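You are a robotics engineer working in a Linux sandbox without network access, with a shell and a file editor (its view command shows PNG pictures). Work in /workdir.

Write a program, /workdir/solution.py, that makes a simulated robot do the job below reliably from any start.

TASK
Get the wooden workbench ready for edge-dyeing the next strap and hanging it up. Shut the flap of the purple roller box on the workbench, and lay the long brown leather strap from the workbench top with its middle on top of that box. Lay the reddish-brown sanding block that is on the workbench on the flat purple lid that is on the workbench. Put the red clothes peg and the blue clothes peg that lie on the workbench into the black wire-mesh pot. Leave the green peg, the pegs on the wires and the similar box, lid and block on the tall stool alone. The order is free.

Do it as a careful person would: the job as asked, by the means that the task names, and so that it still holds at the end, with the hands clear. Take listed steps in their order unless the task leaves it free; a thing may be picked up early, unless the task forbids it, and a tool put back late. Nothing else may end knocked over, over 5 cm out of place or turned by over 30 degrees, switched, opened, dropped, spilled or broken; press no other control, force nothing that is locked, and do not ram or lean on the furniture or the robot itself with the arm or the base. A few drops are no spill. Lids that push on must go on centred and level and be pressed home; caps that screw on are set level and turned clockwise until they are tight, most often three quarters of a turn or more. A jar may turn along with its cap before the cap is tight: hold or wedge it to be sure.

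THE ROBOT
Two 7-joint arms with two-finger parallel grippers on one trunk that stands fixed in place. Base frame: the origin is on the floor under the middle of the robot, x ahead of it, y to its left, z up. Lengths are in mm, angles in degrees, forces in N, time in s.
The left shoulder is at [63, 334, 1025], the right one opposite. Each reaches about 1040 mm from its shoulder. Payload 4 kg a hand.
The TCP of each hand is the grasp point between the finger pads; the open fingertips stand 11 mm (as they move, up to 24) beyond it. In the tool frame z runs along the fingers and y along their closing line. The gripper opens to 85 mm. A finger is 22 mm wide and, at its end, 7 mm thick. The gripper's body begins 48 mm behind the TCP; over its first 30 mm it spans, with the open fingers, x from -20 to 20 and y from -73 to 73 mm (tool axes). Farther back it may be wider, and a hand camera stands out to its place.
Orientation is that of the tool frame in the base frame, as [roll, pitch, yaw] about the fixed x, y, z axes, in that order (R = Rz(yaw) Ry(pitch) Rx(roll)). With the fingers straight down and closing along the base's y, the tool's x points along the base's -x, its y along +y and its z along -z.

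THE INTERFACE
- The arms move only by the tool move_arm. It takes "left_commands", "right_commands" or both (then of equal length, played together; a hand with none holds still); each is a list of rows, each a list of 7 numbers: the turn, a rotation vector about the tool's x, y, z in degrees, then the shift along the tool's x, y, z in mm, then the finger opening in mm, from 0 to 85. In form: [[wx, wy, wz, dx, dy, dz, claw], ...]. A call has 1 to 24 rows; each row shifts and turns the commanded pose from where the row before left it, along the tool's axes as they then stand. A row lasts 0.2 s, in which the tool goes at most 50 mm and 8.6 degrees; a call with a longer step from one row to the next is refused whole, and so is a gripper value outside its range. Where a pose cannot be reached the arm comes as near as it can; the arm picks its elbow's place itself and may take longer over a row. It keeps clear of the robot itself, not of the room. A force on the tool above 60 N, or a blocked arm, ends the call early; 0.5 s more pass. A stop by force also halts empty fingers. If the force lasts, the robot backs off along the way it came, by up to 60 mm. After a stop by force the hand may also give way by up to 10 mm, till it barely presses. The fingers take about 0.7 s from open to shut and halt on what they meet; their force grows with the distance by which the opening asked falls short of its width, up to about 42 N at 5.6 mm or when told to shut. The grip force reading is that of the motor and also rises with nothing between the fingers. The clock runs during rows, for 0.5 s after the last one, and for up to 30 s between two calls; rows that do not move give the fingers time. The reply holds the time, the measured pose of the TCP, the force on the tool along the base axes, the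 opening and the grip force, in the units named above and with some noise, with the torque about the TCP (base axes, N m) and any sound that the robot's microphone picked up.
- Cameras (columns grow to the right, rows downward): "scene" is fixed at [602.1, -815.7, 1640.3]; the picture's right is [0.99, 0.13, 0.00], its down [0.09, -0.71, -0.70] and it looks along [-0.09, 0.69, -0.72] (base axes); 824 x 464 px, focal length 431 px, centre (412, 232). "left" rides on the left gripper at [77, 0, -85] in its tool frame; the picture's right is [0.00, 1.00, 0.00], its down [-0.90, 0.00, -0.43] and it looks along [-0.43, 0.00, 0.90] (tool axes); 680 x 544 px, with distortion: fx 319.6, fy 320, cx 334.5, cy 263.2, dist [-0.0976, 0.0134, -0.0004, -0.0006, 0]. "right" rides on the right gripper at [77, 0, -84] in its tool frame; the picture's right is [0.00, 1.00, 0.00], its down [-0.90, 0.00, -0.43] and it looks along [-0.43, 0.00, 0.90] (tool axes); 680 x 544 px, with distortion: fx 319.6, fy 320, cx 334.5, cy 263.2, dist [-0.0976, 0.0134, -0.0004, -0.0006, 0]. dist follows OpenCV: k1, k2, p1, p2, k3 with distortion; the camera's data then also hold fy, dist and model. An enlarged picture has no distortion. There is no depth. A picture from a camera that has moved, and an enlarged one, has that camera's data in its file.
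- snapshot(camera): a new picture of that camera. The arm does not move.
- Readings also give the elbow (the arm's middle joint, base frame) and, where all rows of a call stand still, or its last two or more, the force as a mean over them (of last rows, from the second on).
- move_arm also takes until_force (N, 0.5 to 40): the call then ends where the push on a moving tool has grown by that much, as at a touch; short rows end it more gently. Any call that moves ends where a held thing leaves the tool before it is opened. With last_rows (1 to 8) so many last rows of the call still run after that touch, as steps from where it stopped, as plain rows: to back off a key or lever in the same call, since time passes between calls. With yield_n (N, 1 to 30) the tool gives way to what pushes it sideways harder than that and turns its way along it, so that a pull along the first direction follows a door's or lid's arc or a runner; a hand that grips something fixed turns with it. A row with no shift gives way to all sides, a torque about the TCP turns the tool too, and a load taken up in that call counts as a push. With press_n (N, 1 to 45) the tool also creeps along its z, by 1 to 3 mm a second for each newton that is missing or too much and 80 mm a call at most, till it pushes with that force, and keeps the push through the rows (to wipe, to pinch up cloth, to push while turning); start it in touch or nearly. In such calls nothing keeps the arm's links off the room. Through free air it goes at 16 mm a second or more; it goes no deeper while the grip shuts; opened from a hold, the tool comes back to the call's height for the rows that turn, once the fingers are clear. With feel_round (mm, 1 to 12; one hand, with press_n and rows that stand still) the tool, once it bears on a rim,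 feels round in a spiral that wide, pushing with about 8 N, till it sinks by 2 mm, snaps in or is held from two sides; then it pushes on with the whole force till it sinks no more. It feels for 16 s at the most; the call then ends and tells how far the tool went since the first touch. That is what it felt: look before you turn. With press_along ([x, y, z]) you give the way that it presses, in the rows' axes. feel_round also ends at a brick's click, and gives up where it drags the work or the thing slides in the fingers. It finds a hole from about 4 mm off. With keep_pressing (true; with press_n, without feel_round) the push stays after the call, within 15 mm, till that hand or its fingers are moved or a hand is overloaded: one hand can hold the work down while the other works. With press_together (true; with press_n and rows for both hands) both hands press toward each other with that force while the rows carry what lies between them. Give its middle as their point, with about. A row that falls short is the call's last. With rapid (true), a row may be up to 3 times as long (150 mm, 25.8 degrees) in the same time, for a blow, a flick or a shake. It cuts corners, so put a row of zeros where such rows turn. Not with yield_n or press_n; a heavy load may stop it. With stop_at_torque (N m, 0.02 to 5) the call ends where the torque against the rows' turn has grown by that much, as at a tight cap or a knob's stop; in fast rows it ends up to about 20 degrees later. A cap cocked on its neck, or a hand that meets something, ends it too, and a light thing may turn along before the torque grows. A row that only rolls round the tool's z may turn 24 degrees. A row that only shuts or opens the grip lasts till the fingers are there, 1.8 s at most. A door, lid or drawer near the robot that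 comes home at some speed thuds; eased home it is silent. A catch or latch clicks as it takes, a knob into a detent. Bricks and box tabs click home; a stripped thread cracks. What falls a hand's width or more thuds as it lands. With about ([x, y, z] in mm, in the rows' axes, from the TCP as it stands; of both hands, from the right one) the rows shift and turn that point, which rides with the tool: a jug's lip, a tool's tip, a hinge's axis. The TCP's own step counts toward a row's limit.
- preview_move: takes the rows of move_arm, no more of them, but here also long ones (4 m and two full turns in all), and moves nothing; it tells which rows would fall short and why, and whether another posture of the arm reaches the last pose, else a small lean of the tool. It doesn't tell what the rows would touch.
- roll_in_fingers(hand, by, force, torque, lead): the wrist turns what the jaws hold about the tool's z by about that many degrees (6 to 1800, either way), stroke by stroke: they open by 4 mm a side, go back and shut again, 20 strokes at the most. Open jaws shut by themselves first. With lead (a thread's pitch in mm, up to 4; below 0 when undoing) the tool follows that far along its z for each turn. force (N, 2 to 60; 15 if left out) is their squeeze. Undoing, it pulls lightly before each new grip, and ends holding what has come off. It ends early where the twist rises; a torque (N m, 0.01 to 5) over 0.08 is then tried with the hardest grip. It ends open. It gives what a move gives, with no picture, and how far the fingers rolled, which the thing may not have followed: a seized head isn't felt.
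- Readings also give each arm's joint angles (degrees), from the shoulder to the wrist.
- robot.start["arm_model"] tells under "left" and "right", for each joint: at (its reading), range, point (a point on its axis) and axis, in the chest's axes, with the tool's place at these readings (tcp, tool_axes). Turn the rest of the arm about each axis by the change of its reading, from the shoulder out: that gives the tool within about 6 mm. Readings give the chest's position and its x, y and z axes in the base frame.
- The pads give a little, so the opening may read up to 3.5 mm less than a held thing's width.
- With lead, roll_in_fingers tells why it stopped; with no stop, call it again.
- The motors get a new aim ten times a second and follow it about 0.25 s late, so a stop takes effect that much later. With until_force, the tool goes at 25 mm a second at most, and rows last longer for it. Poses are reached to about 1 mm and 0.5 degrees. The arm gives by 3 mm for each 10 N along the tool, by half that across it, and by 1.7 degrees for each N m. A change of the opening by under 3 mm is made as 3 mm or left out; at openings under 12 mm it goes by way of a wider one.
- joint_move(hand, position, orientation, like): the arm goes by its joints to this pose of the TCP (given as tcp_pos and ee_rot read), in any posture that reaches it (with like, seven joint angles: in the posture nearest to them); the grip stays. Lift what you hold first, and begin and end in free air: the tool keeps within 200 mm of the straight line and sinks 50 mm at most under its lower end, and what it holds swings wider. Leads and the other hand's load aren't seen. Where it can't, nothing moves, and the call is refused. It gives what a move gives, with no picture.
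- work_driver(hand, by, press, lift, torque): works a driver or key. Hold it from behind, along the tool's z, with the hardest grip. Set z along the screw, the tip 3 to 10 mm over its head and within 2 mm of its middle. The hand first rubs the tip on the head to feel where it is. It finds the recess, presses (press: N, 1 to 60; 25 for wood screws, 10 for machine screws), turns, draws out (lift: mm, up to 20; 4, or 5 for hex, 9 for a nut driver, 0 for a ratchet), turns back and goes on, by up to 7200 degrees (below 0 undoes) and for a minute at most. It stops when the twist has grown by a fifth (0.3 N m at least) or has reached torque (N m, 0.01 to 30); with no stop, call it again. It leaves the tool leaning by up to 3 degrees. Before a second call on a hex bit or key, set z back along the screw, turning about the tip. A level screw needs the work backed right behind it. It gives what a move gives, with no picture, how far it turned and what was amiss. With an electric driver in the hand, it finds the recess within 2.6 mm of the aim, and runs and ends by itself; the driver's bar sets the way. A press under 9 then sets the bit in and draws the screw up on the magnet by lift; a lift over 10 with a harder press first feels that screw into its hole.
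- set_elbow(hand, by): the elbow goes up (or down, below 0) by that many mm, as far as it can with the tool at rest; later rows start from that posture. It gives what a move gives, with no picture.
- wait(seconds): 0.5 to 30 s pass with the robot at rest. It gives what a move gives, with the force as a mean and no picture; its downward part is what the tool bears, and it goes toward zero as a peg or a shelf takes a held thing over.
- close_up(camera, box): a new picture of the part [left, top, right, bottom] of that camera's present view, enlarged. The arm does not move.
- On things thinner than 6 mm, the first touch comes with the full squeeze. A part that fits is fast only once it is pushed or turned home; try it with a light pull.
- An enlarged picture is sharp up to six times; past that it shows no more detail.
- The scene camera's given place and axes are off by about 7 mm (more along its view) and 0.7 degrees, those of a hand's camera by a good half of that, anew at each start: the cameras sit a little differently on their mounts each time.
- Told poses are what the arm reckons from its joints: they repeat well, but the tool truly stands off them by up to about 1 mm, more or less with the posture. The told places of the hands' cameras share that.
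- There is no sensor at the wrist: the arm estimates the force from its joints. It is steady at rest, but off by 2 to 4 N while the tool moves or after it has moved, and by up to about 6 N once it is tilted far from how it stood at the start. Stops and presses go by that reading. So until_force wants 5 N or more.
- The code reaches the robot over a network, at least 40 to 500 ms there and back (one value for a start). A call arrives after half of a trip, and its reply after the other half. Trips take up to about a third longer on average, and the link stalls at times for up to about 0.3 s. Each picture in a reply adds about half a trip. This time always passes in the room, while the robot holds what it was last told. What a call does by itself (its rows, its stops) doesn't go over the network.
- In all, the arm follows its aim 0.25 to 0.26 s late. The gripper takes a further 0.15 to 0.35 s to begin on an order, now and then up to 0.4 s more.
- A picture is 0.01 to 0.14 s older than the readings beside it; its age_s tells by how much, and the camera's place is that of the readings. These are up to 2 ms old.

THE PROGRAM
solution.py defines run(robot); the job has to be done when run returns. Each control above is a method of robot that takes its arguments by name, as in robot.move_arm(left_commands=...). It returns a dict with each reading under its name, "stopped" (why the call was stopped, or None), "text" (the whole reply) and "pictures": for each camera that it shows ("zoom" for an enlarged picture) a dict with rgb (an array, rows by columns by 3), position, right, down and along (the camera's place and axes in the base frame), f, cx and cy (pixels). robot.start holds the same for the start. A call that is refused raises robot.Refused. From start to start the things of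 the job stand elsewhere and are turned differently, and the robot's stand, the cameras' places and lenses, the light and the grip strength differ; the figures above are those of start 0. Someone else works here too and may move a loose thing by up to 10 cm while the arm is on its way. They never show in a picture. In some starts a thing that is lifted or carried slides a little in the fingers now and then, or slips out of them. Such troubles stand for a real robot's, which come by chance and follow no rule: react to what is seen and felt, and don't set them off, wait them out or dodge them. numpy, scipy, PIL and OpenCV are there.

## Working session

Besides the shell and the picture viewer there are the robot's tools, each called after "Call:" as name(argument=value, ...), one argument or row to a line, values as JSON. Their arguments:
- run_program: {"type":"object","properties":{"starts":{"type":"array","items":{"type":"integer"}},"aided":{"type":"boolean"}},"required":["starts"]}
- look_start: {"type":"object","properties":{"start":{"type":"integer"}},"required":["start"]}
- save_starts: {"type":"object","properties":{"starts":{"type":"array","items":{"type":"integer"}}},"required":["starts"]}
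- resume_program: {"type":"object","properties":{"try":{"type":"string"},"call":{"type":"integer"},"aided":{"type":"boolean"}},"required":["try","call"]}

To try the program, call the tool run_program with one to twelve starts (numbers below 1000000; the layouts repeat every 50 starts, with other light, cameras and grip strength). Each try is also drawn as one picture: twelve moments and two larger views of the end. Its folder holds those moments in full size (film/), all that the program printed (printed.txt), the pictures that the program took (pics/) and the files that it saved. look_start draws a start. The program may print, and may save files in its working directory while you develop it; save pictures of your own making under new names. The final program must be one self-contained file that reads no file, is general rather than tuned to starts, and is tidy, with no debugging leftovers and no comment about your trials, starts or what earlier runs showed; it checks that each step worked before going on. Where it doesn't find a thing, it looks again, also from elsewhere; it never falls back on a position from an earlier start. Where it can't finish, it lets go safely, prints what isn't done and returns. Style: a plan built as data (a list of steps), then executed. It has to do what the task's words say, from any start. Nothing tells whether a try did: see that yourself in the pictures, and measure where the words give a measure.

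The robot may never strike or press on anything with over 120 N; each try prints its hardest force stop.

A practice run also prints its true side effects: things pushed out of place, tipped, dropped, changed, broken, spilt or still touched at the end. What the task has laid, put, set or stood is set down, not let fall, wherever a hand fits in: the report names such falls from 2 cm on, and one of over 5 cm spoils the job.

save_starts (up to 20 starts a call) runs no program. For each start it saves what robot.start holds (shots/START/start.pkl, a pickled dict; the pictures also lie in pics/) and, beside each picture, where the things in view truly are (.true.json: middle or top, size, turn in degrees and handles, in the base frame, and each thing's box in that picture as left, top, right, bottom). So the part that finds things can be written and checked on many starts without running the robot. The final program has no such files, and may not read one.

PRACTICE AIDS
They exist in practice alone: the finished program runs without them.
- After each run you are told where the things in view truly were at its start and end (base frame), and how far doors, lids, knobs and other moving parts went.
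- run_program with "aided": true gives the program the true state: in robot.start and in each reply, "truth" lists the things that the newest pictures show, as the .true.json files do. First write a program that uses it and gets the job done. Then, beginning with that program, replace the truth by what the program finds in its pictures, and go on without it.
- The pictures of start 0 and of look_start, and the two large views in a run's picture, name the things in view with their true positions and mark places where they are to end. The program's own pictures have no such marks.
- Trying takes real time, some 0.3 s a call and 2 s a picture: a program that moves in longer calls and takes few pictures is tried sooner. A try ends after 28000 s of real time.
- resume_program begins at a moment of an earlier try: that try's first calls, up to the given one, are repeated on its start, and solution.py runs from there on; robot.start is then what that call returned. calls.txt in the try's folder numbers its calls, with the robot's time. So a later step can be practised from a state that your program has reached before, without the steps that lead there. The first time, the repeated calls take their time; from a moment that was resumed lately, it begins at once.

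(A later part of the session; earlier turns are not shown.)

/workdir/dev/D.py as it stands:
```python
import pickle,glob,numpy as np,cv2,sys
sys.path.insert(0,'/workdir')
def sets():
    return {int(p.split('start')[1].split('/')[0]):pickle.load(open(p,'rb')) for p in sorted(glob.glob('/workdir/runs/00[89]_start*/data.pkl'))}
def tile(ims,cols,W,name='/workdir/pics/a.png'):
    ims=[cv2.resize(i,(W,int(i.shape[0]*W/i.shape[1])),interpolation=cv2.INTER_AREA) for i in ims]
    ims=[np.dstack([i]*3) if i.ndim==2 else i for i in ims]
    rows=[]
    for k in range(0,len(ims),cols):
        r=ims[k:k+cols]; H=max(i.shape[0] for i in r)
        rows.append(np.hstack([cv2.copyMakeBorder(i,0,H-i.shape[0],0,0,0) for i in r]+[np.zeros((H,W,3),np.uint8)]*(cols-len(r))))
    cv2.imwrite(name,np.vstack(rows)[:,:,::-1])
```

```bash
cd /workdir && cat parts/50_worker.py parts/70_plan.py; cat build.sh; cat dev/debug.py dev/x2.py
```

```text
# ---------------------------------------------------------------- looking, reaching, holding

SIDE = {"left": 1.0, "right": -1.0}
LEANS = grid(np.arange(-15, 34, 3), np.arange(-24, 25, 3))

# Poses of the left hand; the right one takes their mirror image.
READY = [560, 330, 1070, 0, 20, 0]
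REST = [430, 540, 1070, 0, 10, 0]
VANTAGES = ([READY, [660, 170, 1070, 0, 22, 0], [660, 400, 1070, 0, 22, 0]],
            [[560, 520, 1050, 0, 15, 0], [720, 300, 1040, 0, 28, 0], [540, 130, 1060, 0, 20, 0]])


def both(pose, hands=HANDS):
    return {hand: np.array(pose) * [1, SIDE[hand], 1, SIDE[hand], 1, SIDE[hand]] for hand in hands}


def stood_off(pose, back, up):
    """The pose drawn back against its heading, and raised."""
    shift = np.zeros_like(pose)
    shift[..., :2], shift[..., 2] = -back * heading(pose[..., 3]), up
    return pose + shift


def with_leans(options):
    """Every row of options with every lean of the hand: gives the rows' columns, then pitch and roll."""
    return np.c_[np.repeat(options, len(LEANS), axis=0), np.tile(LEANS, (len(options), 1))].T


def crowding(clearance):
    return np.where(clearance < 2, np.inf, 50 * ramp(clearance, 25, 2) ** 2 + 40 * ramp(clearance, 8, 2) ** 2)


@dataclass
class Hold:
    """A thing in a hand: it stands as `thing` says when the hand is at `pose`."""
    name: str
    pose: np.ndarray
    thing: Thing = None

    def in_tool(self, points):
        return (points - self.pose[:3]) @ tool_axes(self.pose)

    def corners(self, pose):
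        corners = np.concatenate([part.corners for part in self.thing.kind.parts])
        points = at_height(to_bench(self.thing.place, corners[:, :2]), self.thing.floor + corners[:, 2])
        return pose[..., None, :3] + self.in_tool(points) @ tool_axes(pose).swapaxes(-1, -2)


class Worker:
    """What all steps share: looking, choosing poses, getting there, and letting go safely."""

    GUARD = 10.0            # a push of this much ends a way down

    def __init__(self, robot):
        self.robot, self.arms = robot, Arms(robot)
        self.mount_error = {hand: np.zeros(3) for hand in HANDS}
        self.bench, self.holds, self.wood_tone = None, {}, {}

    def view(self, hand):
        picture = self.robot.snapshot(camera=hand)["pictures"][hand]
        view = View(picture, self.arms.measured(hand), self.arms.width(hand), self.mount_error[hand],
                    self.wood_tone.get(hand))
        self.wood_tone.setdefault(hand, view.wood)
        return view

    def unwind(self):
        for hand, pose in both(READY).items():
            try:
                self.arms.unwind(hand, pose)
            except self.robot.Refused:
                self.arms.move({hand: pose})

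    def look_round(self, vantages):
        views = []
        for pose in vantages:
            self.arms.go(both(pose), opening=OPEN)
            views += [self.view(hand) for hand in HANDS]
        return views

    def get_bearings(self):
        """Finds the bench, then tries each hand's camera and the bench's height against the fingertips."""
        self.unwind()
        views = self.look_round(VANTAGES[0])
        self.bench = Bench(views, measure_height(list(zip(views[:2] * 2, views[2:]))))
        bare = ndimage.distance_transform_edt((mosaic(views, "wood", self.bench.height) > 0.8) & (self.bench.inset > 0))
        touches = [height for hand in HANDS for height in self.try_hand(hand, CELL * bare)]
        for view, hand in zip(views, itertools.cycle(HANDS)):
            view.eye += tool_axes(view.pose) @ self.mount_error[hand]
        self.bench = Bench(views, min(touches, default=self.bench.height))

    def try_hand(self, hand, room):
        """Finds the error of the hand's camera over a bare spot; gives the heights at which the bench was felt."""
        arms, touches = self.arms, []
        merit = np.minimum(room, 110) - 0.1 * norm(MAP_POINTS - [620, 400 * SIDE[hand]])
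        for _ in range(3):
            spot = MAP_POINTS[np.unravel_index(np.argmax(merit), MAP_SHAPE)]
            merit[norm(MAP_POINTS - spot) < 80] = -np.inf
            pose = np.array([*spot, self.bench.height, 0, 15, 0])
            try:
                self.hover({hand: pose}, opening=0.0, up=70)
                if arms.feel(hand, lifted(pose, -30)):
                    touches.append(arms.pose[hand][2] + lowest_corner(arms.pose[hand], 0.0))
                self.hover({hand: pose}, up=70)
                arms.settle()
                self.mount_error[hand] += self.view(hand).mount_error()
                break
            except Trouble as trouble:
                print(f"trying the {hand} hand: {trouble}")
        self.park([hand])
        return [height for height in touches if abs(height - self.bench.height) < 28]

    def survey(self):
        """Finds everything afresh, from further places too if something does not show."""
        self.rise(HANDS)
        self.arms.move(both(READY), opening=OPEN)
        self.unwind()
        views = []
        for vantages in VANTAGES:
            views += self.look_round(vantages)
            missing = self.bench.take_stock(views)
            if not missing:
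                return
        if "pot" in self.bench.things and PEGS.keys() & set(missing):
            self.look_into_pot()

    def look_into_pot(self):
        pot = self.bench.things["pot"]
        hand = "left" if pot.place[1] > 0 else "right"
        self.hover({hand: np.array([*pot.place[:2], pot.top, 0, 15, 0])}, back=20, up=60)
        view = self.view(hand)
        self.bench.follow([view], "pot")
        for name in PEGS.keys() - self.bench.things.keys():
            self.bench.check_pot([view], name)

    def watch(self, hand, name):
        """Renews the place of a thing, of its neighbours and of what the hand holds; looks wider if it is gone."""
        here = self.arms.pose[hand]
        for back, pitch in ((None, None), (40, 0), (170, 18), (60, 18)):
            if back is not None:
                pose = np.array([*self.bench.things[name].place[:2], self.bench.height, here[3], pitch, 0])
                self.hover({hand: pose}, back=back, up=230)
            view = self.see_past_hold(hand, self.view(hand))
            for other in self.bench.things.keys() - {name}:
                self.bench.follow([view], other, least_seen=0.95)
            if self.bench.follow([view], name):
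                return
        raise Trouble(f"the {name} is not where it was")

    def see_past_hold(self, hand, view):
        """Renews how the held thing sits in the fingers, and blanks it out of the view."""
        if hand not in self.holds:
            return view
        self.check_grip(hand)
        hold = self.holds[hand]
        place, quality = Matcher(hold.thing.kind, [view.as_if_at(hold.pose)], hold.thing.floor).fit(hold.thing.place)
        if quality > FAIR_MATCH:
            hold.thing.place = place
        return view.without(view.project(hold.corners(view.pose)))

    def has_hold(self, hand):
        """Whether the hand still has its load. The thin strap can lie between fingers that read as shut."""
        return self.arms.width(hand) > 0.8 or (self.holds[hand].name == "strap" and hand not in self.arms.slipped)

    def check_grip(self, hand):
        if not self.has_hold(hand):
            raise Trouble(f"the {hand} hand does not hold the {self.holds[hand].name}")

    def choose(self, hands, poses, cost, clearance):
        """The hand, and the number of the cheapest pose, that is within reach and keeps clear of things."""
        best = (np.inf, None, None)
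        for hand in hands:
            way = poses - self.arms.pose[hand]
            total = cost + 0.03 * abs(way[:, 3]) + 0.01 * norm(way[:, :2]) - 0.04 * SIDE[hand] * poses[:, 1]
            reachable = np.flatnonzero(self.arms.spare_reach(hand, poses) >= 0)
            order = reachable[np.argsort(total[reachable])]
            for i in range(0, len(order), 200):
                batch = order[i:i + 200]
                if total[batch[0]] >= best[0]:
                    break
                full = total[batch] + crowding(clearance(batch))
                best = min(best, (full.min(), hand, batch[full.argmin()]), key=lambda choice: choice[0])
        if best[1] is None:
            raise Trouble("no hand can get there")
        return best[1:]

    def rise(self, hands):
        travel = self.bench.height + TRAVEL
        low = {hand: lifted(self.arms.pose[hand], travel - self.arms.pose[hand][2])
               for hand in hands if self.arms.pose[hand][2] < travel - 3}
        if low:
            self.arms.go(low, step=25.0)

    def park(self, hands):
        away = [hand for hand in hands if norm(self.arms.pose[hand] - both(REST)[hand]) > 10]
        if away:
            self.rise(away)
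            self.arms.go(both(REST, away))

    def hover(self, targets, back=0.0, up=0.0, opening=None, direct=False):
        """Goes to a place off the targets: across at the travel height, unless near or direct, then gently down."""
        arms, travel = self.arms, self.bench.height + TRAVEL
        goals = {hand: stood_off(pose, back, up) for hand, pose in targets.items()}
        self.park([hand for hand in HANDS if hand not in goals and hand not in self.holds])
        if not direct and not all(self.is_near(arms.pose[hand], goal) for hand, goal in goals.items()):
            self.rise(goals)
            arms.go({hand: lifted(goal, max(travel - goal[2], 0)) for hand, goal in goals.items()}, opening=opening)
        if any(norm(arms.pose[hand] - arms.within_reach(hand, goal)) > 1 for hand, goal in goals.items()):
            arms.go(goals, step=5.0, opening=opening, until_force=self.GUARD)

    @staticmethod
    def is_near(pose, other):
        return norm(pose[:2] - other[:2]) < 15 and abs(pose[3] - other[3]) < 16

    def home_in(self, name, plan, stages, opening=None, hands=HANDS):
        """Closes in on a planned pose by stages of (back, up), looking at the thing and planning anew at each."""
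        hand, pose = plan(hands)
        for _ in range(5):
            for number, (back, up) in enumerate(stages):
                self.hover({hand: pose}, back, up, opening, direct=number > 0)
                self.watch(hand, name)
                before, (hand, pose) = pose, plan([hand])
                if not self.is_near(before, pose):
                    break
                self.hover({hand: before}, back, up)
            else:
                return hand, pose
        raise Trouble(f"the {name} does not stay in its place")

    def let_go(self):
        """Sets down whatever the hands still hold, and brings them up."""
        arms = self.arms
        self.holds = {hand: hold for hand, hold in self.holds.items() if self.has_hold(hand)}
        if self.holds:
            self.rise([hand for hand in HANDS if hand not in self.holds])
            targets = {hand: self.bare_spot(hand, hold) for hand, hold in self.holds.items()}
            if not all(self.is_near(arms.pose[hand], pose) for hand, pose in targets.items()):
                self.rise(targets)
                arms.move({hand: lifted(pose, TRAVEL) for hand, pose in targets.items()})
            arms.move(targets, step=5.0, until_force=self.GUARD)
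            arms.grip(list(targets), min(OPEN, max(map(arms.width, targets)) + 25))
            self.holds = {}
        self.rise(HANDS)

    def bare_spot(self, hand, hold):
        """A pose near the hand at which it can set its load on the bench; a hanging strap is drawn out straight."""
        here = self.arms.pose[hand]
        shifts = grid(np.arange(-200, 201, 20), np.arange(-200, 201, 20))
        poses = here + np.c_[shifts, np.zeros((len(shifts), 4))]
        poses[:, 2] = hold.pose[2] - (hold.thing.floor - self.bench.height if hold.thing else -5)
        hanging = here[2] - poses[0, 2] if hold.name == "strap" and len(self.holds) == 1 else 0.0
        cost = norm(shifts - 0.7 * hanging * (hanging > 80) * SIDE[hand] * heading(here[3] + 90))
        cost += 1e3 * (map_value(self.bench.inset, poses[:, :2]) < 50)
        cost += 1e3 * (self.arms.spare_reach(hand, poses) < -30)
        cost += 1e3 * ramp(self.bench.clearance(poses, OPEN if hold.thing else 30.0), 20 if hold.thing else 8, 0)
        return poses[np.argmin(cost)]


# ---------------------------------------------------------------- the plan

@dataclass
class Step:
    title: str
    needs: tuple
    action: object
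    is_done: object
    arguments: tuple = ()


PLAN = [
    Step("shut the flap of the roller box", ("box",), Job.shut_flap, Job.flap_is_shut),
    Step("put the red peg into the pot", ("red peg", "pot"), Job.pot_peg, Job.peg_is_potted, ("red peg",)),
    Step("put the blue peg into the pot", ("blue peg", "pot"), Job.pot_peg, Job.peg_is_potted, ("blue peg",)),
    Step("lay the sanding block on the lid", ("block", "lid"), Job.lay_block, Job.block_is_on_lid),
    Step("lay the strap across the roller box", (), Job.lay_strap, Job.strap_is_laid),
]
ATTEMPTS = 4
ROUNDS = 3


def attempt(title, *actions):
    """Runs the actions in turn; tells whether all went through, and says why if not."""
    try:
        for action in actions:
            action()
    except Exception as mishap:
        print(f"{title}: {mishap}")
        return False
    return True


def persist(title, *actions):
    if not any(attempt(title, *actions) for _ in range(ATTEMPTS)):
        raise Trouble(title + " failed")


def carry_out(job, step):
    """Tries a step until it is seen to be done; after a mishap it lets go and looks the bench over."""
    for _ in range(ATTEMPTS):
        if step.is_done(job, *step.arguments):
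            return
        if not attempt(step.title, partial(job.require, step.needs), partial(step.action, job, *step.arguments)):
            persist("looking the bench over", job.let_go, job.survey)


def left_to_do(job):
    return [step for step in PLAN if job.bench is None or not step.is_done(job, *step.arguments)]


def work(job):
    persist("finding the bench", job.get_bearings, job.survey)
    for _ in range(ROUNDS):
        for step in left_to_do(job):
            carry_out(job, step)


def run(robot):
    job = Job(robot)
    attempt("giving up", partial(work, job))
    if job.bench is not None:
        attempt("clearing the hands", job.let_go, partial(job.park, HANDS))
    print("\n".join("not done: " + step.title for step in left_to_do(job)) or "all steps are done")
#!/bin/sh
cd /workdir; cat parts/[0-9]*.py > solution.py
if [ "$1" != final ]; then cat dev/debug.py $1 >> solution.py; fi
python3 -m py_compile solution.py && wc -l solution.py


# ================= development only
import pickle, time as _time, traceback as _tb
np.set_printoptions(precision=1, suppress=True, linewidth=220)
_LOG = open('log.txt', 'w'); _PICS = []; _TRUTH = {}
def _log(*a): print(*a, file=_LOG, flush=True)
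def _wrap(cls, name, show=lambda self, a, k, r: ''):
    f = getattr(cls, name)
    def g(self, *a, **k):
        r = f(self, *a, **k)
        _log(name, show(self, a, k, r)); return r
    setattr(cls, name, g)
def _note(self, reading, _f=Arms.note):
    _f(self, reading)
    _log(f"   t{reading['time_s']:.1f}", *[f"{h[0]} {self.measured(h)} w{self.width(h):.1f} F{np.array(reading[h+'_ft_force'])} q{np.array(reading[h+'_joint angles']).astype(int)[:4]}" for h in HANDS],
         (reading['stopped'] or '')[:70], [l for l in reading['text'].splitlines() if l.startswith('heard') or 'out of reach' in l] or '')
Arms.note = _note
def _view(self, hand):
    r = self.robot.snapshot(camera=hand); p = r['pictures'][hand]
    a = (p, self.arms.measured(hand), self.arms.width(hand), self.mount_error[hand].copy())
    q = dict(p); q['rgb'] = cv2.imencode('.png', p['rgb'])[1]
    _PICS.append((q, *a[1:], hand, r.get('truth')))
    _log('view', len(_PICS) - 1, hand, [(t['name'][-8:], np.array(t['centre']).astype(int).tolist(), t.get('yaw', t.get('now'))) for t in r.get('truth') or [] if t['name'] not in ('peg jaw', 'dye roller') and t['centre'][1] < 700] if _VERBOSE else '')
    v = View(*a, self.wood_tone.get(hand)); self.wood_tone.setdefault(hand, v.wood); return v
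_VERBOSE = True
Worker.view = _view
def _fit(self, guess, any_turn=False, least_seen=0.4, _f=Matcher.fit):
    r = _f(self, guess, any_turn, least_seen)
    if not any_turn and r[1] > -1: _log('     fit', self.kind.colour, self.kind.height, guess, '->', r[0], f'q{r[1]:.2f}')
    return r
Matcher.fit = _fit
_wrap(Bench, 'locate', lambda s, a, k, r: f'{a[0]} {r[0].place} floor {r[0].floor:.0f} q{r[1]:.2f}' + (' shut' if r[0].kind is SHUT_BOX else ''))
_wrap(Bench, 'take_stock', lambda s, a, k, r: f'missing {r} potted {s.potted} on box {s.strap_on_box} strap ' + (f'{s.strap.at(0.)} {s.strap.line[[0,-1]].ravel()} {s.strap.offsets[[0,-1]]}' if s.strap else 'none'))
_wrap(Bench, 'check_pot', lambda s, a, k, r: f'{a[1]} {r}')
_wrap(Worker, 'try_hand', lambda s, a, k, r: f'{a[0]} height {r[-1] if r else 0:.1f} (seen {s.bench.height}) mount {s.mount_error[a[0]]}')
_wrap(Worker, 'choose', lambda s, a, k, r: f'{r[0]} {a[1][r[1]]} cost {a[2][r[1]]:.1f} clear {a[3](np.array([r[1]]))}')
_wrap(Job, 'plan_lane', lambda s, a, k, r: f'{r}')
_wrap(Job, 'pinch_pose', lambda s, a, k, r: f'{a} {r} survey {s.bench.strap.at(a[1])}')
_wrap(Worker, 'bare_spot', lambda s, a, k, r: f'{a[0]} {r}')
_print = print
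def print(*a, **k):
    _print(*a, **k)
    if 'file' not in k:
        _print('PRINT', *a, file=_LOG, flush=True)
        import sys
        if sys.exc_info()[0] not in (None, Trouble): _print(_tb.format_exc()[-700:])
_carry = carry_out
def carry_out(job, step):
    _log('==== STEP', step.title); _carry(job, step)
_run = run
def run(robot):
    try: _run(robot)
    except Exception: print(_tb.format_exc()[-900:])
    pickle.dump(_PICS, open('views.pkl', 'wb'))
_wrap(Job, 'pull_taut', lambda s, a, k, r: f'{r:.1f}')
_wrap(Job, 'is_in_pot', lambda s, a, k, r: f'{r}')

def zoom(robot, name, lo=(560,-600,800), hi=(740,380,860)):
    c=robot.start['pictures'].get('scene') or robot.snapshot(camera='scene')['pictures']['scene']
    robot.start['pictures']['scene']=c
    P=grid(*zip(lo,hi))-c['position']; L=P@np.array([c['right'],c['down'],c['along']]).T; uv=L[:,:2]/L[:,2:]*c['f']+[c['cx'],c['cy']]
    r=robot.close_up(camera='scene',box=[int(x) for x in np.clip(np.r_[uv.min(0),uv.max(0)],0,[824,464,824,464])])
    cv2.imwrite(name+'.png',r['pictures']['zoom']['rgb'][:,:,::-1])
    print(name,[(t['centre'],t.get('corners')) for t in r.get('truth') or [] if 'leather strap' in t['name']])

def run(robot):
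    J=Job(robot); arms=J.arms
    class B: height=799.
    J.bench=B
    for h in HANDS: arms.pose[h][3]=wrap(arms.pose[h][3]); arms.opening[h]=0.; J.holds[h]=Hold('strap',arms.pose[h])
    off={'left':380.,'right':-380.}; lane=Lane(np.array([636.8,-119.3,-7.5]),np.array([652.8,-121.4,-7.5]),off,{h:814.7 for h in HANDS})
    n=[0]; cs=J.carry_strap
    def c(*a,**k):
        r=cs(*a,**k); zoom(robot,f'z{n[0]}'); n[0]+=1; print([(arms.width(h),arms.reading[h+'_ft_force']) for h in HANDS]); return r
    J.carry_strap=c
    J.lower_strap(off,np.r_[lane.entry,939,939,5.4,0],lane); zoom(robot,'z8')
    arms.go({h:lifted(arms.pose[h],120) for h in HANDS},step=25.); zoom(robot,'z9')
```

```bash
cd /workdir && cat parts/20_arms.py parts/40_bench.py; cat dev/m1.py dev/z.py dev/sl.sh; ls runs | tail -20
```

```text
# ---------------------------------------------------------------- arms

class Arms:
    """Moves the hands through poses and keeps the latest readings."""

    STRETCH_MARGIN = 7.0
    WRIST_TURN = 130.0
    PLAIN_POSTURE = [0, 20, 0, 75, 0, 70, 0]        # elbow up, no joint wound up

    def __init__(self, robot):
        self.robot = robot
        self.reading, self.clicks, self.slipped = robot.start, 0, set()
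        self.pose, self.opening, self.shoulder, self.span, self.wrist = {}, {}, {}, {}, {}
        for hand in HANDS:
            model = robot.start["arm_model"][hand]
            joints = np.array(model["point"]) + robot.start["chest position"]
            self.shoulder[hand] = np.append(joints[0, :2], joints[1, 2])
            self.span[hand] = norm(joints[3] - joints[1]) + norm(joints[5] - joints[3]) - self.STRETCH_MARGIN
            self.wrist[hand] = norm(np.subtract(model["tcp"], model["point"][5])) + TIP
            self.opening[hand] = OPEN
            wound = model["axis"][6][2] * model["at"][6]
            self.pose[hand] = self.measured(hand, near_yaw=wound)

    def measured(self, hand, near_yaw=None):
        roll, pitch, yaw = self.reading[hand + "_ee_rot"]
        near_yaw = self.pose[hand][3] if near_yaw is None else near_yaw
        pose = np.array([*self.reading[hand + "_tcp_pos"], near_yaw + wrap(yaw - near_yaw), -pitch, wrap(roll - 180)])
        pose[:3] += TIP * tool_axes(pose)[:, 2]
        return pose

    def width(self, hand):
        return self.reading[hand + "_grip_width"]

    def note(self, reading):
        self.reading = reading
        self.clicks += any(line.startswith("heard") and "click" in line for line in reading["text"].splitlines())
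        if self.stopped_by_slip():
            self.slipped |= {hand for hand in HANDS if hand + " hand" in reading["stopped"]}

    def stopped_by_slip(self):
        return "left the tool" in (self.reading["stopped"] or "")

    def spare_reach(self, hand, pose):
        """How much farther the arm could stretch; negative where the pose is out of reach."""
        arm = pose[..., :3] - self.wrist[hand] * tool_axes(pose)[..., 2] - self.shoulder[hand]
        wound_up = np.abs(pose[..., 3] - bearing(arm)) > self.WRIST_TURN
        return np.where(wound_up, -1e3, self.span[hand] - norm(arm))

    def within_reach(self, hand, pose):
        """The pose, with the fingers leaning away from the shoulder as far as the arm's length demands."""
        away = heading(bearing(pose[:2] - self.shoulder[hand][:2]) - pose[3])
        options = pose + np.arange(0, 50, 0.5)[:, None] * [0, 0, 0, 0, *away]
        return options[np.argmax(self.spare_reach(hand, options) >= -1)]

    def move(self, targets, step=40.0, opening=None, **options):
        """Goes straight to {hand: pose}; tells whether the whole way was gone without a stop."""
        count = 1
        for hand, target in targets.items():
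            way = target - self.pose[hand]
            count = max(count, np.ceil(norm(way[:3]) / step), np.ceil(norm(way[3:]) / 7.0))
            if opening is not None:
                self.opening[hand] = opening
        shares = np.arange(1, count + 1) / count
        return self.follow({hand: self.pose[hand] + shares[:, None] * (target - self.pose[hand])
                            for hand, target in targets.items()}, **options)

    def follow(self, paths, **options):
        """Goes through {hand: poses}, a pose a row; tells whether the whole way was gone without a stop."""
        paths = {hand: [self.within_reach(hand, pose) for pose in path] for hand, path in paths.items()}
        return all(self.play({hand: path[i:i + 24] for hand, path in paths.items()}, **options)
                   for i in range(0, max(map(len, paths.values())), 24))

    def play(self, paths, give=2.5, **options):
        """One call of rows. A hand that ends more than `give` off its last pose counts as standing where it is."""
        commands = {}
        for hand, path in paths.items():
            poses = np.array([self.pose[hand], *path])
            axes = tool_axes(poses)
            shifts = np.einsum("nij,ni->nj", axes[:-1], np.diff(poses[:, :3] - TIP * axes[:, :, 2], axis=0))
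            turns = Rotation.from_matrix(axes[:-1].transpose(0, 2, 1) @ axes[1:]).as_rotvec(degrees=True)
            commands[hand + "_commands"] = np.c_[turns, shifts, np.full(len(path), self.opening[hand])].tolist()
        self.note(self.robot.move_arm(**commands, **options))
        for hand, path in paths.items():
            self.pose[hand] = path[-1]
            error = self.measured(hand) - path[-1]
            if self.reading["stopped"] or norm(error[:3]) > give or norm(error[3:]) > 0.6 * give:
                self.pose[hand] = path[-1] + error
        return not self.reading["stopped"]

    def go(self, targets, **options):
        """A move through free air, which has to arrive."""
        for _ in range(3):
            if not self.move(targets, **options) and not self.stopped_by_slip():
                raise Trouble("a move was stopped: " + self.reading["stopped"])
            if all(norm((self.pose[h] - self.within_reach(h, t))[:3]) < 1 for h, t in targets.items()):
                return
        if any(norm((self.pose[h] - t)[:3]) > 8 for h, t in targets.items()):
            raise Trouble("a hand did not get to its place")

    def feel(self, hand, target, force=6.0):
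        """Goes gently toward the target; tells whether the hand touched something on the way."""
        unstopped = self.move({hand: target}, step=4.0, until_force=force)
        return not unstopped or norm((self.pose[hand] - target)[:3]) > 4

    def grip(self, hands, opening):
        for hand in hands:
            self.opening[hand] = opening
        self.play({hand: [self.pose[hand]] * 3 for hand in hands})

    def press(self, hand, force, openings):
        """Pushes straight down with this force while the fingers go through these openings."""
        commands = {hand + "_commands": [[0.0] * 6 + [opening] for opening in openings]}
        down = -tool_axes(self.pose[hand])[2]
        self.note(self.robot.move_arm(**commands, press_n=force, press_along=down.tolist()))
        self.opening[hand], self.pose[hand] = openings[-1], self.measured(hand)

    def settle(self):
        self.note(self.robot.wait(seconds=0.5))

    def unwind(self, hand, pose):
        """Takes an arm whose joints are wound up to this pose in the plain posture."""
        if abs(np.subtract(self.reading[hand + "_joint angles"], self.PLAIN_POSTURE)).max() > 70:
            tcp = pose[:3] - TIP * tool_axes(pose)[:, 2]
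            self.note(self.robot.joint_move(hand=hand, position=tcp.tolist(), like=self.PLAIN_POSTURE,
                                            orientation=[float(180 + pose[5]), float(-pose[4]), float(pose[3])]))
            self.pose[hand] = self.measured(hand, near_yaw=pose[3])


# ---------------------------------------------------------------- what is where

PEGS = {"red peg": RED_PEG, "blue peg": BLUE_PEG}
FAINT_MATCH, FAIR_MATCH, GOOD_MATCH = -0.2, 0.2, 0.45       # from afar the pot's thin rim matches but faintly
MAY_LIE_ON = {"block": ("lid", "box"), **{name: ("lid", "box", "block") for name in PEGS}}


@dataclass
class Thing:
    kind: Kind
    place: np.ndarray
    floor: float

    @property
    def top(self):
        return self.floor + self.kind.height

    def gap(self, points):
        """Distance of points from the thing, below zero inside; points without a height are seen from above."""
        local = to_thing(self.place, points)
        gaps = []
        for middle, half, rounding, height in self.kind.bulk:
            out = abs(local - middle) - half
            gap = norm(np.maximum(out, 0)) + np.minimum(out.max(-1), 0) - rounding
            gaps.append(gap if points.shape[-1] == 2 else np.maximum(gap, points[..., 2] - self.floor - height))
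        return np.min(gaps, axis=0)


@dataclass
class Strap:
    """The part of the strap's centre line that shows, with each point's distance from the strap's middle."""
    line: np.ndarray
    offsets: np.ndarray
    doubt: float            # how far off the middle may be

    def at(self, offset):
        return np.stack([np.interp(offset, self.offsets, self.line[:, axis]) for axis in (0, 1)], -1)

    def square(self, offset):
        """The heading across the strap, away from the robot."""
        return bearing(self.at(offset + 25) - self.at(offset - 25)) - 90


class Bench:
    """The bench top and the latest known places of the things on it."""

    TOOL_ROW = 55.0         # the bench's other gear begins about this far behind the strap
    FRAME_DEPTH = 125.0     # beside the bench's ends, posts come this much farther forward than that gear

    def __init__(self, views, height):
        self.height = height
        top = find_top(views, height)
        self.inset = CELL * (ndimage.distance_transform_edt(top) - ndimage.distance_transform_edt(~top))
        self.front, self.back = np.percentile(MAP_POINTS[top, 0], 0.5), None
        self.ends = np.percentile(MAP_POINTS[top, 1], [0.5, 99.5])
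        self.things, self.potted, self.strap, self.strap_on_box = {}, set(), None, False

    def work_area(self):
        return (self.inset > 0) & (MAP_POINTS[..., 0] < (self.back or np.inf))

    def free_of(self, names):
        cells = self.work_area()
        for name in self.things.keys() & set(names):
            cells &= self.things[name].gap(MAP_POINTS) > 5
        return cells

    def support(self, point, names):
        """Height of what lies under a point."""
        under = [self.things[name] for name in names if name in self.things]
        return max([thing.top for thing in under if thing.gap(point) < 0], default=self.height)

    def locate(self, name, kinds, views, cells):
        """Looks for a thing in these cells; gives it with its quality."""
        found = []
        for kind in kinds:
            matcher = Matcher(kind, views, self.height)
            place, quality = matcher.search(cells)
            floor = self.support(place[:2], MAY_LIE_ON.get(name, ()))
            if floor > self.height:
                matcher = Matcher(kind, views, floor)
                place, quality = matcher.fit(place)
            found.append((Thing(kind, place, floor), quality))
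        return max(found, key=lambda result: result[1])

    def take_stock(self, views):
        """Finds everything afresh; gives the names of what it could not find."""
        self.things = {}
        line = trace_strap(views, self.height + 2, self.work_area())
        if self.back is None and self.measure_strap(line):
            self.back = line[:, 0].mean() + self.TOOL_ROW
        wanted = [("lid", [LID], ()), ("box", [OPEN_BOX, SHUT_BOX], ("lid",)), ("pot", [POT], ("lid", "box")),
                  ("block", [BLOCK], ("pot",))] + [(name, [kind], ("pot", "block")) for name, kind in PEGS.items()]
        for name, kinds, apart_from in wanted:
            if name in PEGS and self.check_pot(views, name):
                continue
            thing, quality = self.locate(name, kinds, views, self.free_of(apart_from))
            if quality > (GOOD_MATCH if name in self.potted else FAINT_MATCH if name == "pot" else FAIR_MATCH):
                self.things[name] = thing
                self.potted.discard(name)
        self.strap = self.measure_strap(line)
        self.strap_on_box = self.strap_lies_on_box(views)
        missing = [name for name, _, _ in wanted if name not in self.things and name not in self.potted]
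        return missing + ["strap"] * (self.strap is None)

    def follow(self, views, name, least_seen=0.4):
        """Renews a thing's place from views that should show it; tells whether they do."""
        thing = self.things[name]
        matcher = Matcher(thing.kind, views, thing.floor)
        if max(matcher.share_seen(view, thing.place) for view in views) < least_seen:
            return False
        place, quality = matcher.fit(thing.place)
        moved = thing
        if quality < GOOD_MATCH or norm(place[:2] - thing.place[:2]) > 12:
            others = [other for other in ("lid", "box", "pot") if other != name and name in ("lid", "box", "pot")]
            cells = self.free_of(others) & (norm(MAP_POINTS - thing.place[:2]) < 150)
            elsewhere, other_quality = self.locate(name, [thing.kind], views, cells)
            if other_quality > quality + 0.1:
                moved, place, quality = elsewhere, elsewhere.place, other_quality
        if quality > FAIR_MATCH:
            self.things[name] = Thing(thing.kind, place, moved.floor)
        return quality > FAIR_MATCH

    def check_pot(self, views, name):
        """Tells whether this peg shows on the pot's floor. It then counts as potted, even if the other covers it."""
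        if "pot" not in self.things:
            return False
        inside = self.things["pot"].gap(MAP_POINTS) < -3
        areas = [view.flatten(view.colours[PEGS[name].colour], self.height + 12)[inside].sum() * CELL ** 2
                 for view in views if view.sample(view.seen, at_height(MAP_POINTS[inside], self.height)).mean() > 0.9]
        shows = bool(areas) and np.median(areas) > 60
        if shows:
            self.potted.add(name)
            self.things.pop(name, None)
        return shows

    def measure_strap(self, line):
        """The strap along a traced line. What does not show of it lies beyond an end at an edge or at a thing."""
        if line is None:
            return None
        run, ends = np.r_[0, np.cumsum(norm(np.diff(line, axis=0)))], line[[0, -1]]
        unseen = STRAP_LENGTH - run[-1]
        if unseen > STRAP_LENGTH / 2:
            return None
        goes_on = map_value(self.inset, ends) < 25
        for thing in self.things.values():
            goes_on |= thing.gap(ends) < 40
        doubt = unseen / 2 * (goes_on[0] == goes_on[1])
        return Strap(line, run + (doubt or unseen * goes_on[0]) - STRAP_LENGTH / 2, doubt)

    def strap_lies_on_box(self, views):
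        """Whether leather shows well within the rim of the box's top, where the strap's ends put its middle."""
        if self.strap is None or "box" not in self.things:
            return False
        box, place = self.things["box"], np.append(self.strap.at(0.0), self.strap.square(0.0))
        leather = to_thing(place, MAP_POINTS[mosaic(views, "leather", box.top + 6) > 0.45])
        across = leather[(abs(leather) < [35, 25]).all(-1), 0]
        if len(across) * CELL ** 2 < 15 * STRAP_WIDTH:
            return False
        gaps = box.gap(to_bench(place, grid([np.median(across)], [0, -self.strap.doubt, self.strap.doubt])))
        return bool(gaps[0] < -13 and gaps.max() < 0)

    def gap(self, points, ignore=()):
        """Distance of points from the nearest thing, the gear at the back and the frame at the ends included."""
        before_gear = (self.back or np.inf) - points[..., 0]
        within_ends = np.minimum(points[..., 1] - self.ends[0], self.ends[1] - points[..., 1])
        gaps = [before_gear + np.clip(points[..., 2] - self.height - 60, 0, 40),
                np.maximum(before_gear - self.FRAME_DEPTH, within_ends)]
        return np.min(gaps + [thing.gap(points) for name, thing in self.things.items() if name not in ignore], axis=0)

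    def clearance(self, poses, opening, ignore=()):
        return self.gap(hand_at(poses, opening), ignore).min(-1)
exec(open('/workdir/dev/s3.py').read().split("if __name__")[0])
import re
for pre in sys.argv[1:]:
  for f in sorted(glob.glob(f'/workdir/runs/{pre}*/views.pkl')):
    run=f.split('/')[-2]; P=load(run+'/.'); L=open(f.replace('views.pkl','log.txt')).read()
    m=re.findall(r'place=array\(\[([^\]]*)\]',L)
    if not m: continue
    lane=np.array([float(x) for x in m[-1].split(',')]); V=[mk(e) for e in P[-6:]]
    T={t['name']:t for e in P[-6:] for t in e[5] or []}
    if 'roller box' not in T: continue
    B=Bench(V,800.); B.back=lane[0]+250; B.take_stock(V); s=B.strap; b=np.array([*T['roller box']['centre'][:2],T['roller box']['yaw']])
    if s is None: print(run,'no strap'); continue
    place=np.append(s.at(0.),s.square(0.)); le=to_thing(place,MAP_POINTS[mosaic(V,'leather',836)>.45]); ac=le[(abs(le)<[35,25]).all(-1),0]
    mid=to_bench(place,[np.median(ac),0]); fr=np.append(b[:2],lane[2])
    d=lambda o:to_thing(lane,s.at(float(o)))[0]
    pot=Thing(POT,np.array([*T['pen pot']['centre'][:2],0]),800.)
    print(f"{run:12s} turn {lane[2]:5.1f} plan {to_thing(fr,lane)[0]:3.0f} got {to_thing(fr,mid)} gap {Thing(SHUT_BOX,b,800).gap(mid):4.0f} spring R{d(-400):4.0f} {d(-200):4.0f} M{to_thing(lane,mid)[0]:4.0f} {d(200):4.0f} L{d(400):4.0f} front {s.line[:,0].min()-B.front:4.0f} pot {pot.gap(s.line).min()-9.5:4.0f} plan {pot.gap(to_bench(lane,grid([0],np.arange(-440,440,5)))).min()-9.5:4.0f}",flush=True)
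import sys,glob; sys.path.insert(0,'/workdir/dev')
from D import *
ims=[cv2.imread(f)[:,:,::-1] for r in sys.argv[2:] for f in sorted(glob.glob(f'/workdir/runs/{r}*/z*.png'))]
c=int(sys.argv[1]); tile(ims,c,1800//c)
#!/bin/sh
# strap part of a log
awk '/==== STEP lay the strap/{f=1} f' /workdir/runs/$1*/log.txt | grep -v -E '^(     fit|view|check_pot|locate (lid|pot|block))' | grep -v 'w8[45]\.[0-9].*w8[45]\.[0-9]' | sed -E 's/np.float64//g; s/  +/ /g; s/\[ /[/g; s/\. /  /g; s/([0-9])\.[0-9]+( |\]|\))/\1\2/g; s/w([0-9]+) F/w\1F/g' | cut -c1-${2:-200}
022_start27
022_start28
022_start29
026_start21
026_start22
026_start23
026_start27
027_start23
028_start105
028_start109
028_start113
028_start117
028_start120
028_start121
028_start123
028_start127
028_start128
028_start158
029_start120
030_start120
```

```bash
cd /workdir && python3 dev/z.py 2 030; cat runs/030*/printed.txt | cut -c1-400
```

```text
z0 [([636.0, -120.0, 862.0], [[685.0, 251.0, 830.0], [568.0, -484.0, 841.0], [608.0, -475.0, 878.0], [704.0, 250.0, 832.0]])]
[(3.6, [-1.3, -8.8, 0.4]), (4.8, [1.8, 9.6, -1.2])]
z1 [([649.0, -121.0, 823.0], [[700.0, 269.0, 801.0], [582.0, -502.0, 803.0], [598.0, -512.0, 801.0], [719.0, 268.0, 801.0]])]
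[(3.6, [-2.9, -8.7, 2.6]), (4.8, [1.5, 10.6, 1.6])]
z2 [([649.0, -121.0, 823.0], [[702.0, 265.0, 801.0], [587.0, -502.0, 802.0], [604.0, -509.0, 801.0], [720.0, 263.0, 801.0]])]
[(3.1, [-0.3, -5.5, 0.5]), (3.9, [-0.3, 4.7, 2.2])]
z8 [([638.0, -109.0, 814.0], [[710.0, 315.0, 801.0], [598.0, -540.0, 801.0], [617.0, -540.0, 801.0], [729.0, 311.0, 801.0]])]
z9 [([638.0, -109.0, 814.0], [[710.0, 315.0, 801.0], [598.0, -540.0, 801.0], [617.0, -540.0, 801.0], [729.0, 311.0, 801.0]])]
```

View /workdir/pics/a.png

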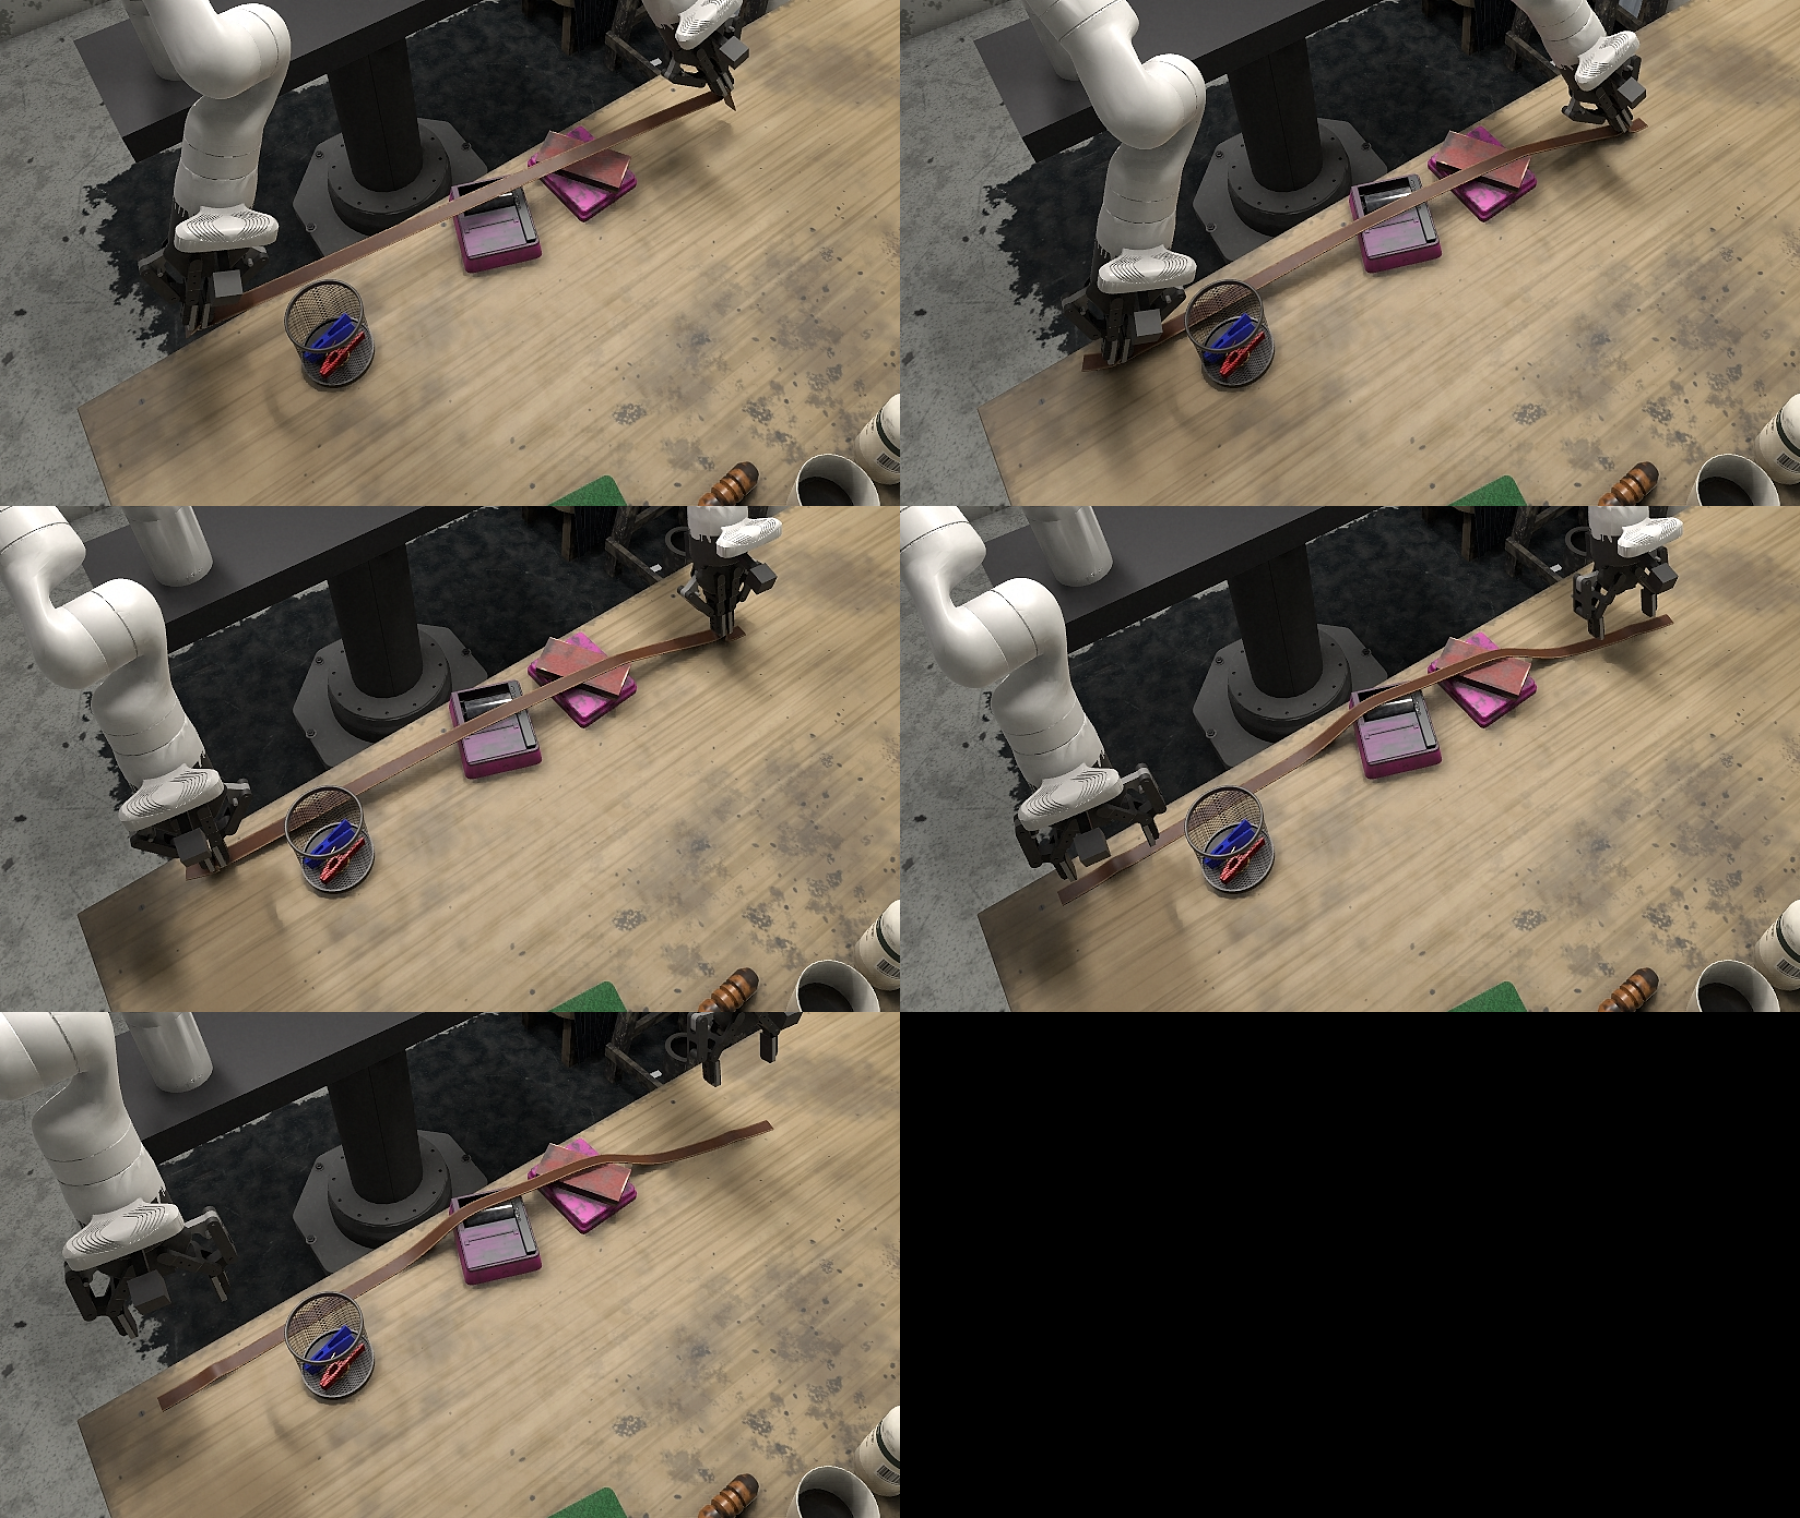

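```bash
cd /workdir && grep -E "^(plan_lane|locate box|pull_taut|take_stock)" runs/028_start120/log.txt | sed -E 's/np.float64//g' | cut -c1-220 | head -24; sed -n 1,95p parts/35_things.py
```

```text
locate box [ 645.9 -120.2  158. ] floor 799 q0.74
take_stock missing [] potted set() on box False strap [878.6  35.1] [ 889.5 -406.   895.   476. ] [-441.5  441.5]
locate box [ 645.2 -118.5  157.5] floor 799 q0.78 shut
locate box [ 648.2 -119.8  159. ] floor 799 q0.75 shut
take_stock missing [] potted set() on box False strap [878.7  35.1] [ 889.8 -406.   895.   476. ] [-441.5  441.5]
locate box [ 648.2 -119.8  157. ] floor 799 q0.74 shut
take_stock missing [] potted {'blue peg', 'red peg'} on box False strap [878.4  35.1] [ 890. -406.  895.  476.] [-441.5  441.5]
locate box [ 647.8 -120.8  157. ] floor 799 q0.72 shut
take_stock missing [] potted {'blue peg', 'red peg'} on box False strap [878.2  35.1] [ 889.7 -406.   895.   476. ] [-441.5  441.5]
locate box [ 647.8 -120.8  158. ] floor 799 q0.72 shut
take_stock missing [] potted {'blue peg', 'red peg'} on box False strap [878.7  36.1] [ 889.8 -404.   895.   476. ] [-440.5  440.5]
plan_lane Lane(entry=array([ 636.8, -119.3,   -7.5]), place=array([ 652.8, -121.4,   -7.5]), offsets={'left': (380.0), 'right': (-380.0)}, heights={'left': (814.683727155876), 'right': (814.683727155876)})
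pull_taut 8.5
plan_lane Lane(entry=array([ 636.8, -119.3,   -7.5]), place=array([ 652.8, -121.4,   -7.5]), offsets={'left': (380.0), 'right': (-380.0)}, heights={'left': (814.683727155876), 'right': (814.683727155876)})
pull_taut 10.4
locate box [ 648.2 -120.7  157. ] floor 799 q0.57 shut
take_stock missing [] potted {'blue peg', 'red peg'} on box False strap [ 603.2 -167. ] [ 609.3 -542.   655.   200. ] [-375.3  375.3]
locate box [ 647.8 -120.5  158. ] floor 799 q0.58 shut
take_stock missing [] potted {'blue peg', 'red peg'} on box False strap [ 603.2 -167. ] [ 610. -542.  655.  200.] [-375.4  375.4]
plan_lane Lane(entry=array([ 635.7, -119. ,   -7.5]), place=array([ 649.8, -120.8,   -7.5]), offsets={'left': (340.0), 'right': (-340.0)}, heights={'left': (814.683727155876), 'right': (814.683727155876)})
pull_taut 3.2
plan_lane Lane(entry=array([ 635.7, -119. ,   -7.5]), place=array([ 649.8, -120.8,   -7.5]), offsets={'left': (340.0), 'right': (-340.0)}, heights={'left': (814.683727155876), 'right': (814.683727155876)})
pull_taut 1.9
locate box [ 647.4 -120.6  157. ] floor 799 q0.73 shut


# ---------------------------------------------------------------- the things

def drum(radius, zs):
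    return np.concatenate([at_height(radius * heading(np.arange(0, 360, 15)), z) for z in zs])


def prism(outline, height):
    return np.concatenate([at_height(np.array(outline, float), z) for z in (0.0, height)])


@dataclass(eq=False)
class Part:
    """A convex piece of a thing: the colours that speak for it, and those that don't speak against it."""
    corners: np.ndarray
    shows: tuple = ()
    allows: tuple = ()


@dataclass(eq=False)
class Kind:
    """A thing's looks (later parts cover earlier ones) and its bulk as (middle, half sizes, rounding, height)."""
    colour: str
    height: float
    symmetry: float
    parts: tuple
    bulk: tuple


HINGE = np.array([-53.0, 8.0, 31.0])        # middle of the flap's hinge, in the box's axes
FLAP_LENGTH, FLAP_WIDTH, FLAP_OPEN = 58.0, 74.0, 115.0
POT_RADIUS = 41.0
STRAP_LENGTH, STRAP_WIDTH = 880.0, 19.0


def roller_box(angle):
    reach, rise = FLAP_LENGTH * heading(angle)
    flap = HINGE + [[k * reach, side * FLAP_WIDTH / 2, k * rise + 2] for k in (0, 1) for side in (-1, 1)]
    parts = (Part(grid([-55, 54], [-44, 46], [0, 31]), ("purple",), ("grey", "leather")),
             Part(grid([-50, 49], [-41, 38], [31]), ("grey",), ("leather",)),
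             Part(flap, ("purple",), ("grey", "leather")))
    bulk = [((0, 0), (56, 46), 0, 34)]
    if angle > 0:
        bulk.append((HINGE[:2] + [reach / 2, 0], (abs(reach) / 2 + 2, FLAP_WIDTH / 2), 0, HINGE[2] + rise + 2))
    return Kind("purple", 32.0, 360.0, parts, tuple(bulk))


def clothes_peg(shows, allows):
    levers = [[(31, 0), (31, 3 * s), (12, 6.5 * s), (-2, 7 * s), (-2, 0)] for s in (-1, 1)]
    levers += [[(-2, 3 * s), (-2, 7 * s), (-31, 11.5 * s), (-31, 8 * s)] for s in (-1, 1)]
    return Kind(shows[0], 13.0, 360.0, tuple(Part(prism(lever, 12.0), shows, allows) for lever in levers),
                (((3, 0), (0, 0), 13, 13), ((-17, 0), (14, 10.5), 0, 13), ((17, 0), (14, 5), 0, 13)))


OPEN_BOX, SHUT_BOX = roller_box(FLAP_OPEN), roller_box(0.0)
LID = Kind("purple", 20.0, 180.0, (Part(grid([-59, 59], [-49, 49], [0, 19]), ("purple", "salmon"), ("leather",)),),
           (((0, 0), (59, 49), 0, 20),))
BLOCK = Kind("salmon", 17.0, 180.0, (Part(grid([-57.5, 57.5], [-27, 27], [0, 17]), ("salmon",), ("grey", "leather")),),
             (((0, 0), (57.5, 27), 0, 17),))
POT = Kind("grey", 98.0, 0.0,
           (Part(drum(POT_RADIUS + 0.5, [96, 98]), ("grey",), ("purple", "leather")),
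            Part(drum(POT_RADIUS - 2.5, [97])),
            Part(drum(POT_RADIUS, [0, 6]), ("grey", "red", "salmon", "blue"), ("purple", "leather"))),
           (((0, 0), (0, 0), POT_RADIUS + 1, 99),))
RED_PEG, BLUE_PEG = clothes_peg(("red", "salmon"), ("leather",)), clothes_peg(("blue",), ("purple",))


class Matcher:
    """Lays a kind's outline over some views and tells how well it fits at a place."""

    def __init__(self, kind, views, floor):
        self.kind, self.floor = kind, floor
        self.corners = np.concatenate([part.corners for part in kind.parts])
        self.splits = np.cumsum([len(part.corners) for part in kind.parts])[:-1]
        self.evidence = {view: [self.weigh(view, part) for part in kind.parts] for view in views}

    @staticmethod
    def weigh(view, part):
        if not part.shows:
            return None
        shown = np.minimum(sum(view.colours[name] for name in part.shows), 1)
        allowed = np.minimum(shown + sum(view.colours[name] for name in part.allows), 1)
        return shown + allowed - view.seen

    def points(self, place):
        return at_height(to_bench(place, self.corners[:, :2]), self.floor + self.corners[:, 2])

    def share_seen(self, view, place):
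        return view.sample(view.seen, self.points(place)).mean()

    def paint(self, view, place, margin=0):
        """The window of the view that holds the thing, and there the number of the part in each pixel."""
        pixels = view.project(self.points(place))
        low = np.clip(pixels.min(0) - margin, 0, np.subtract(view.size, 1)).astype(int)
```

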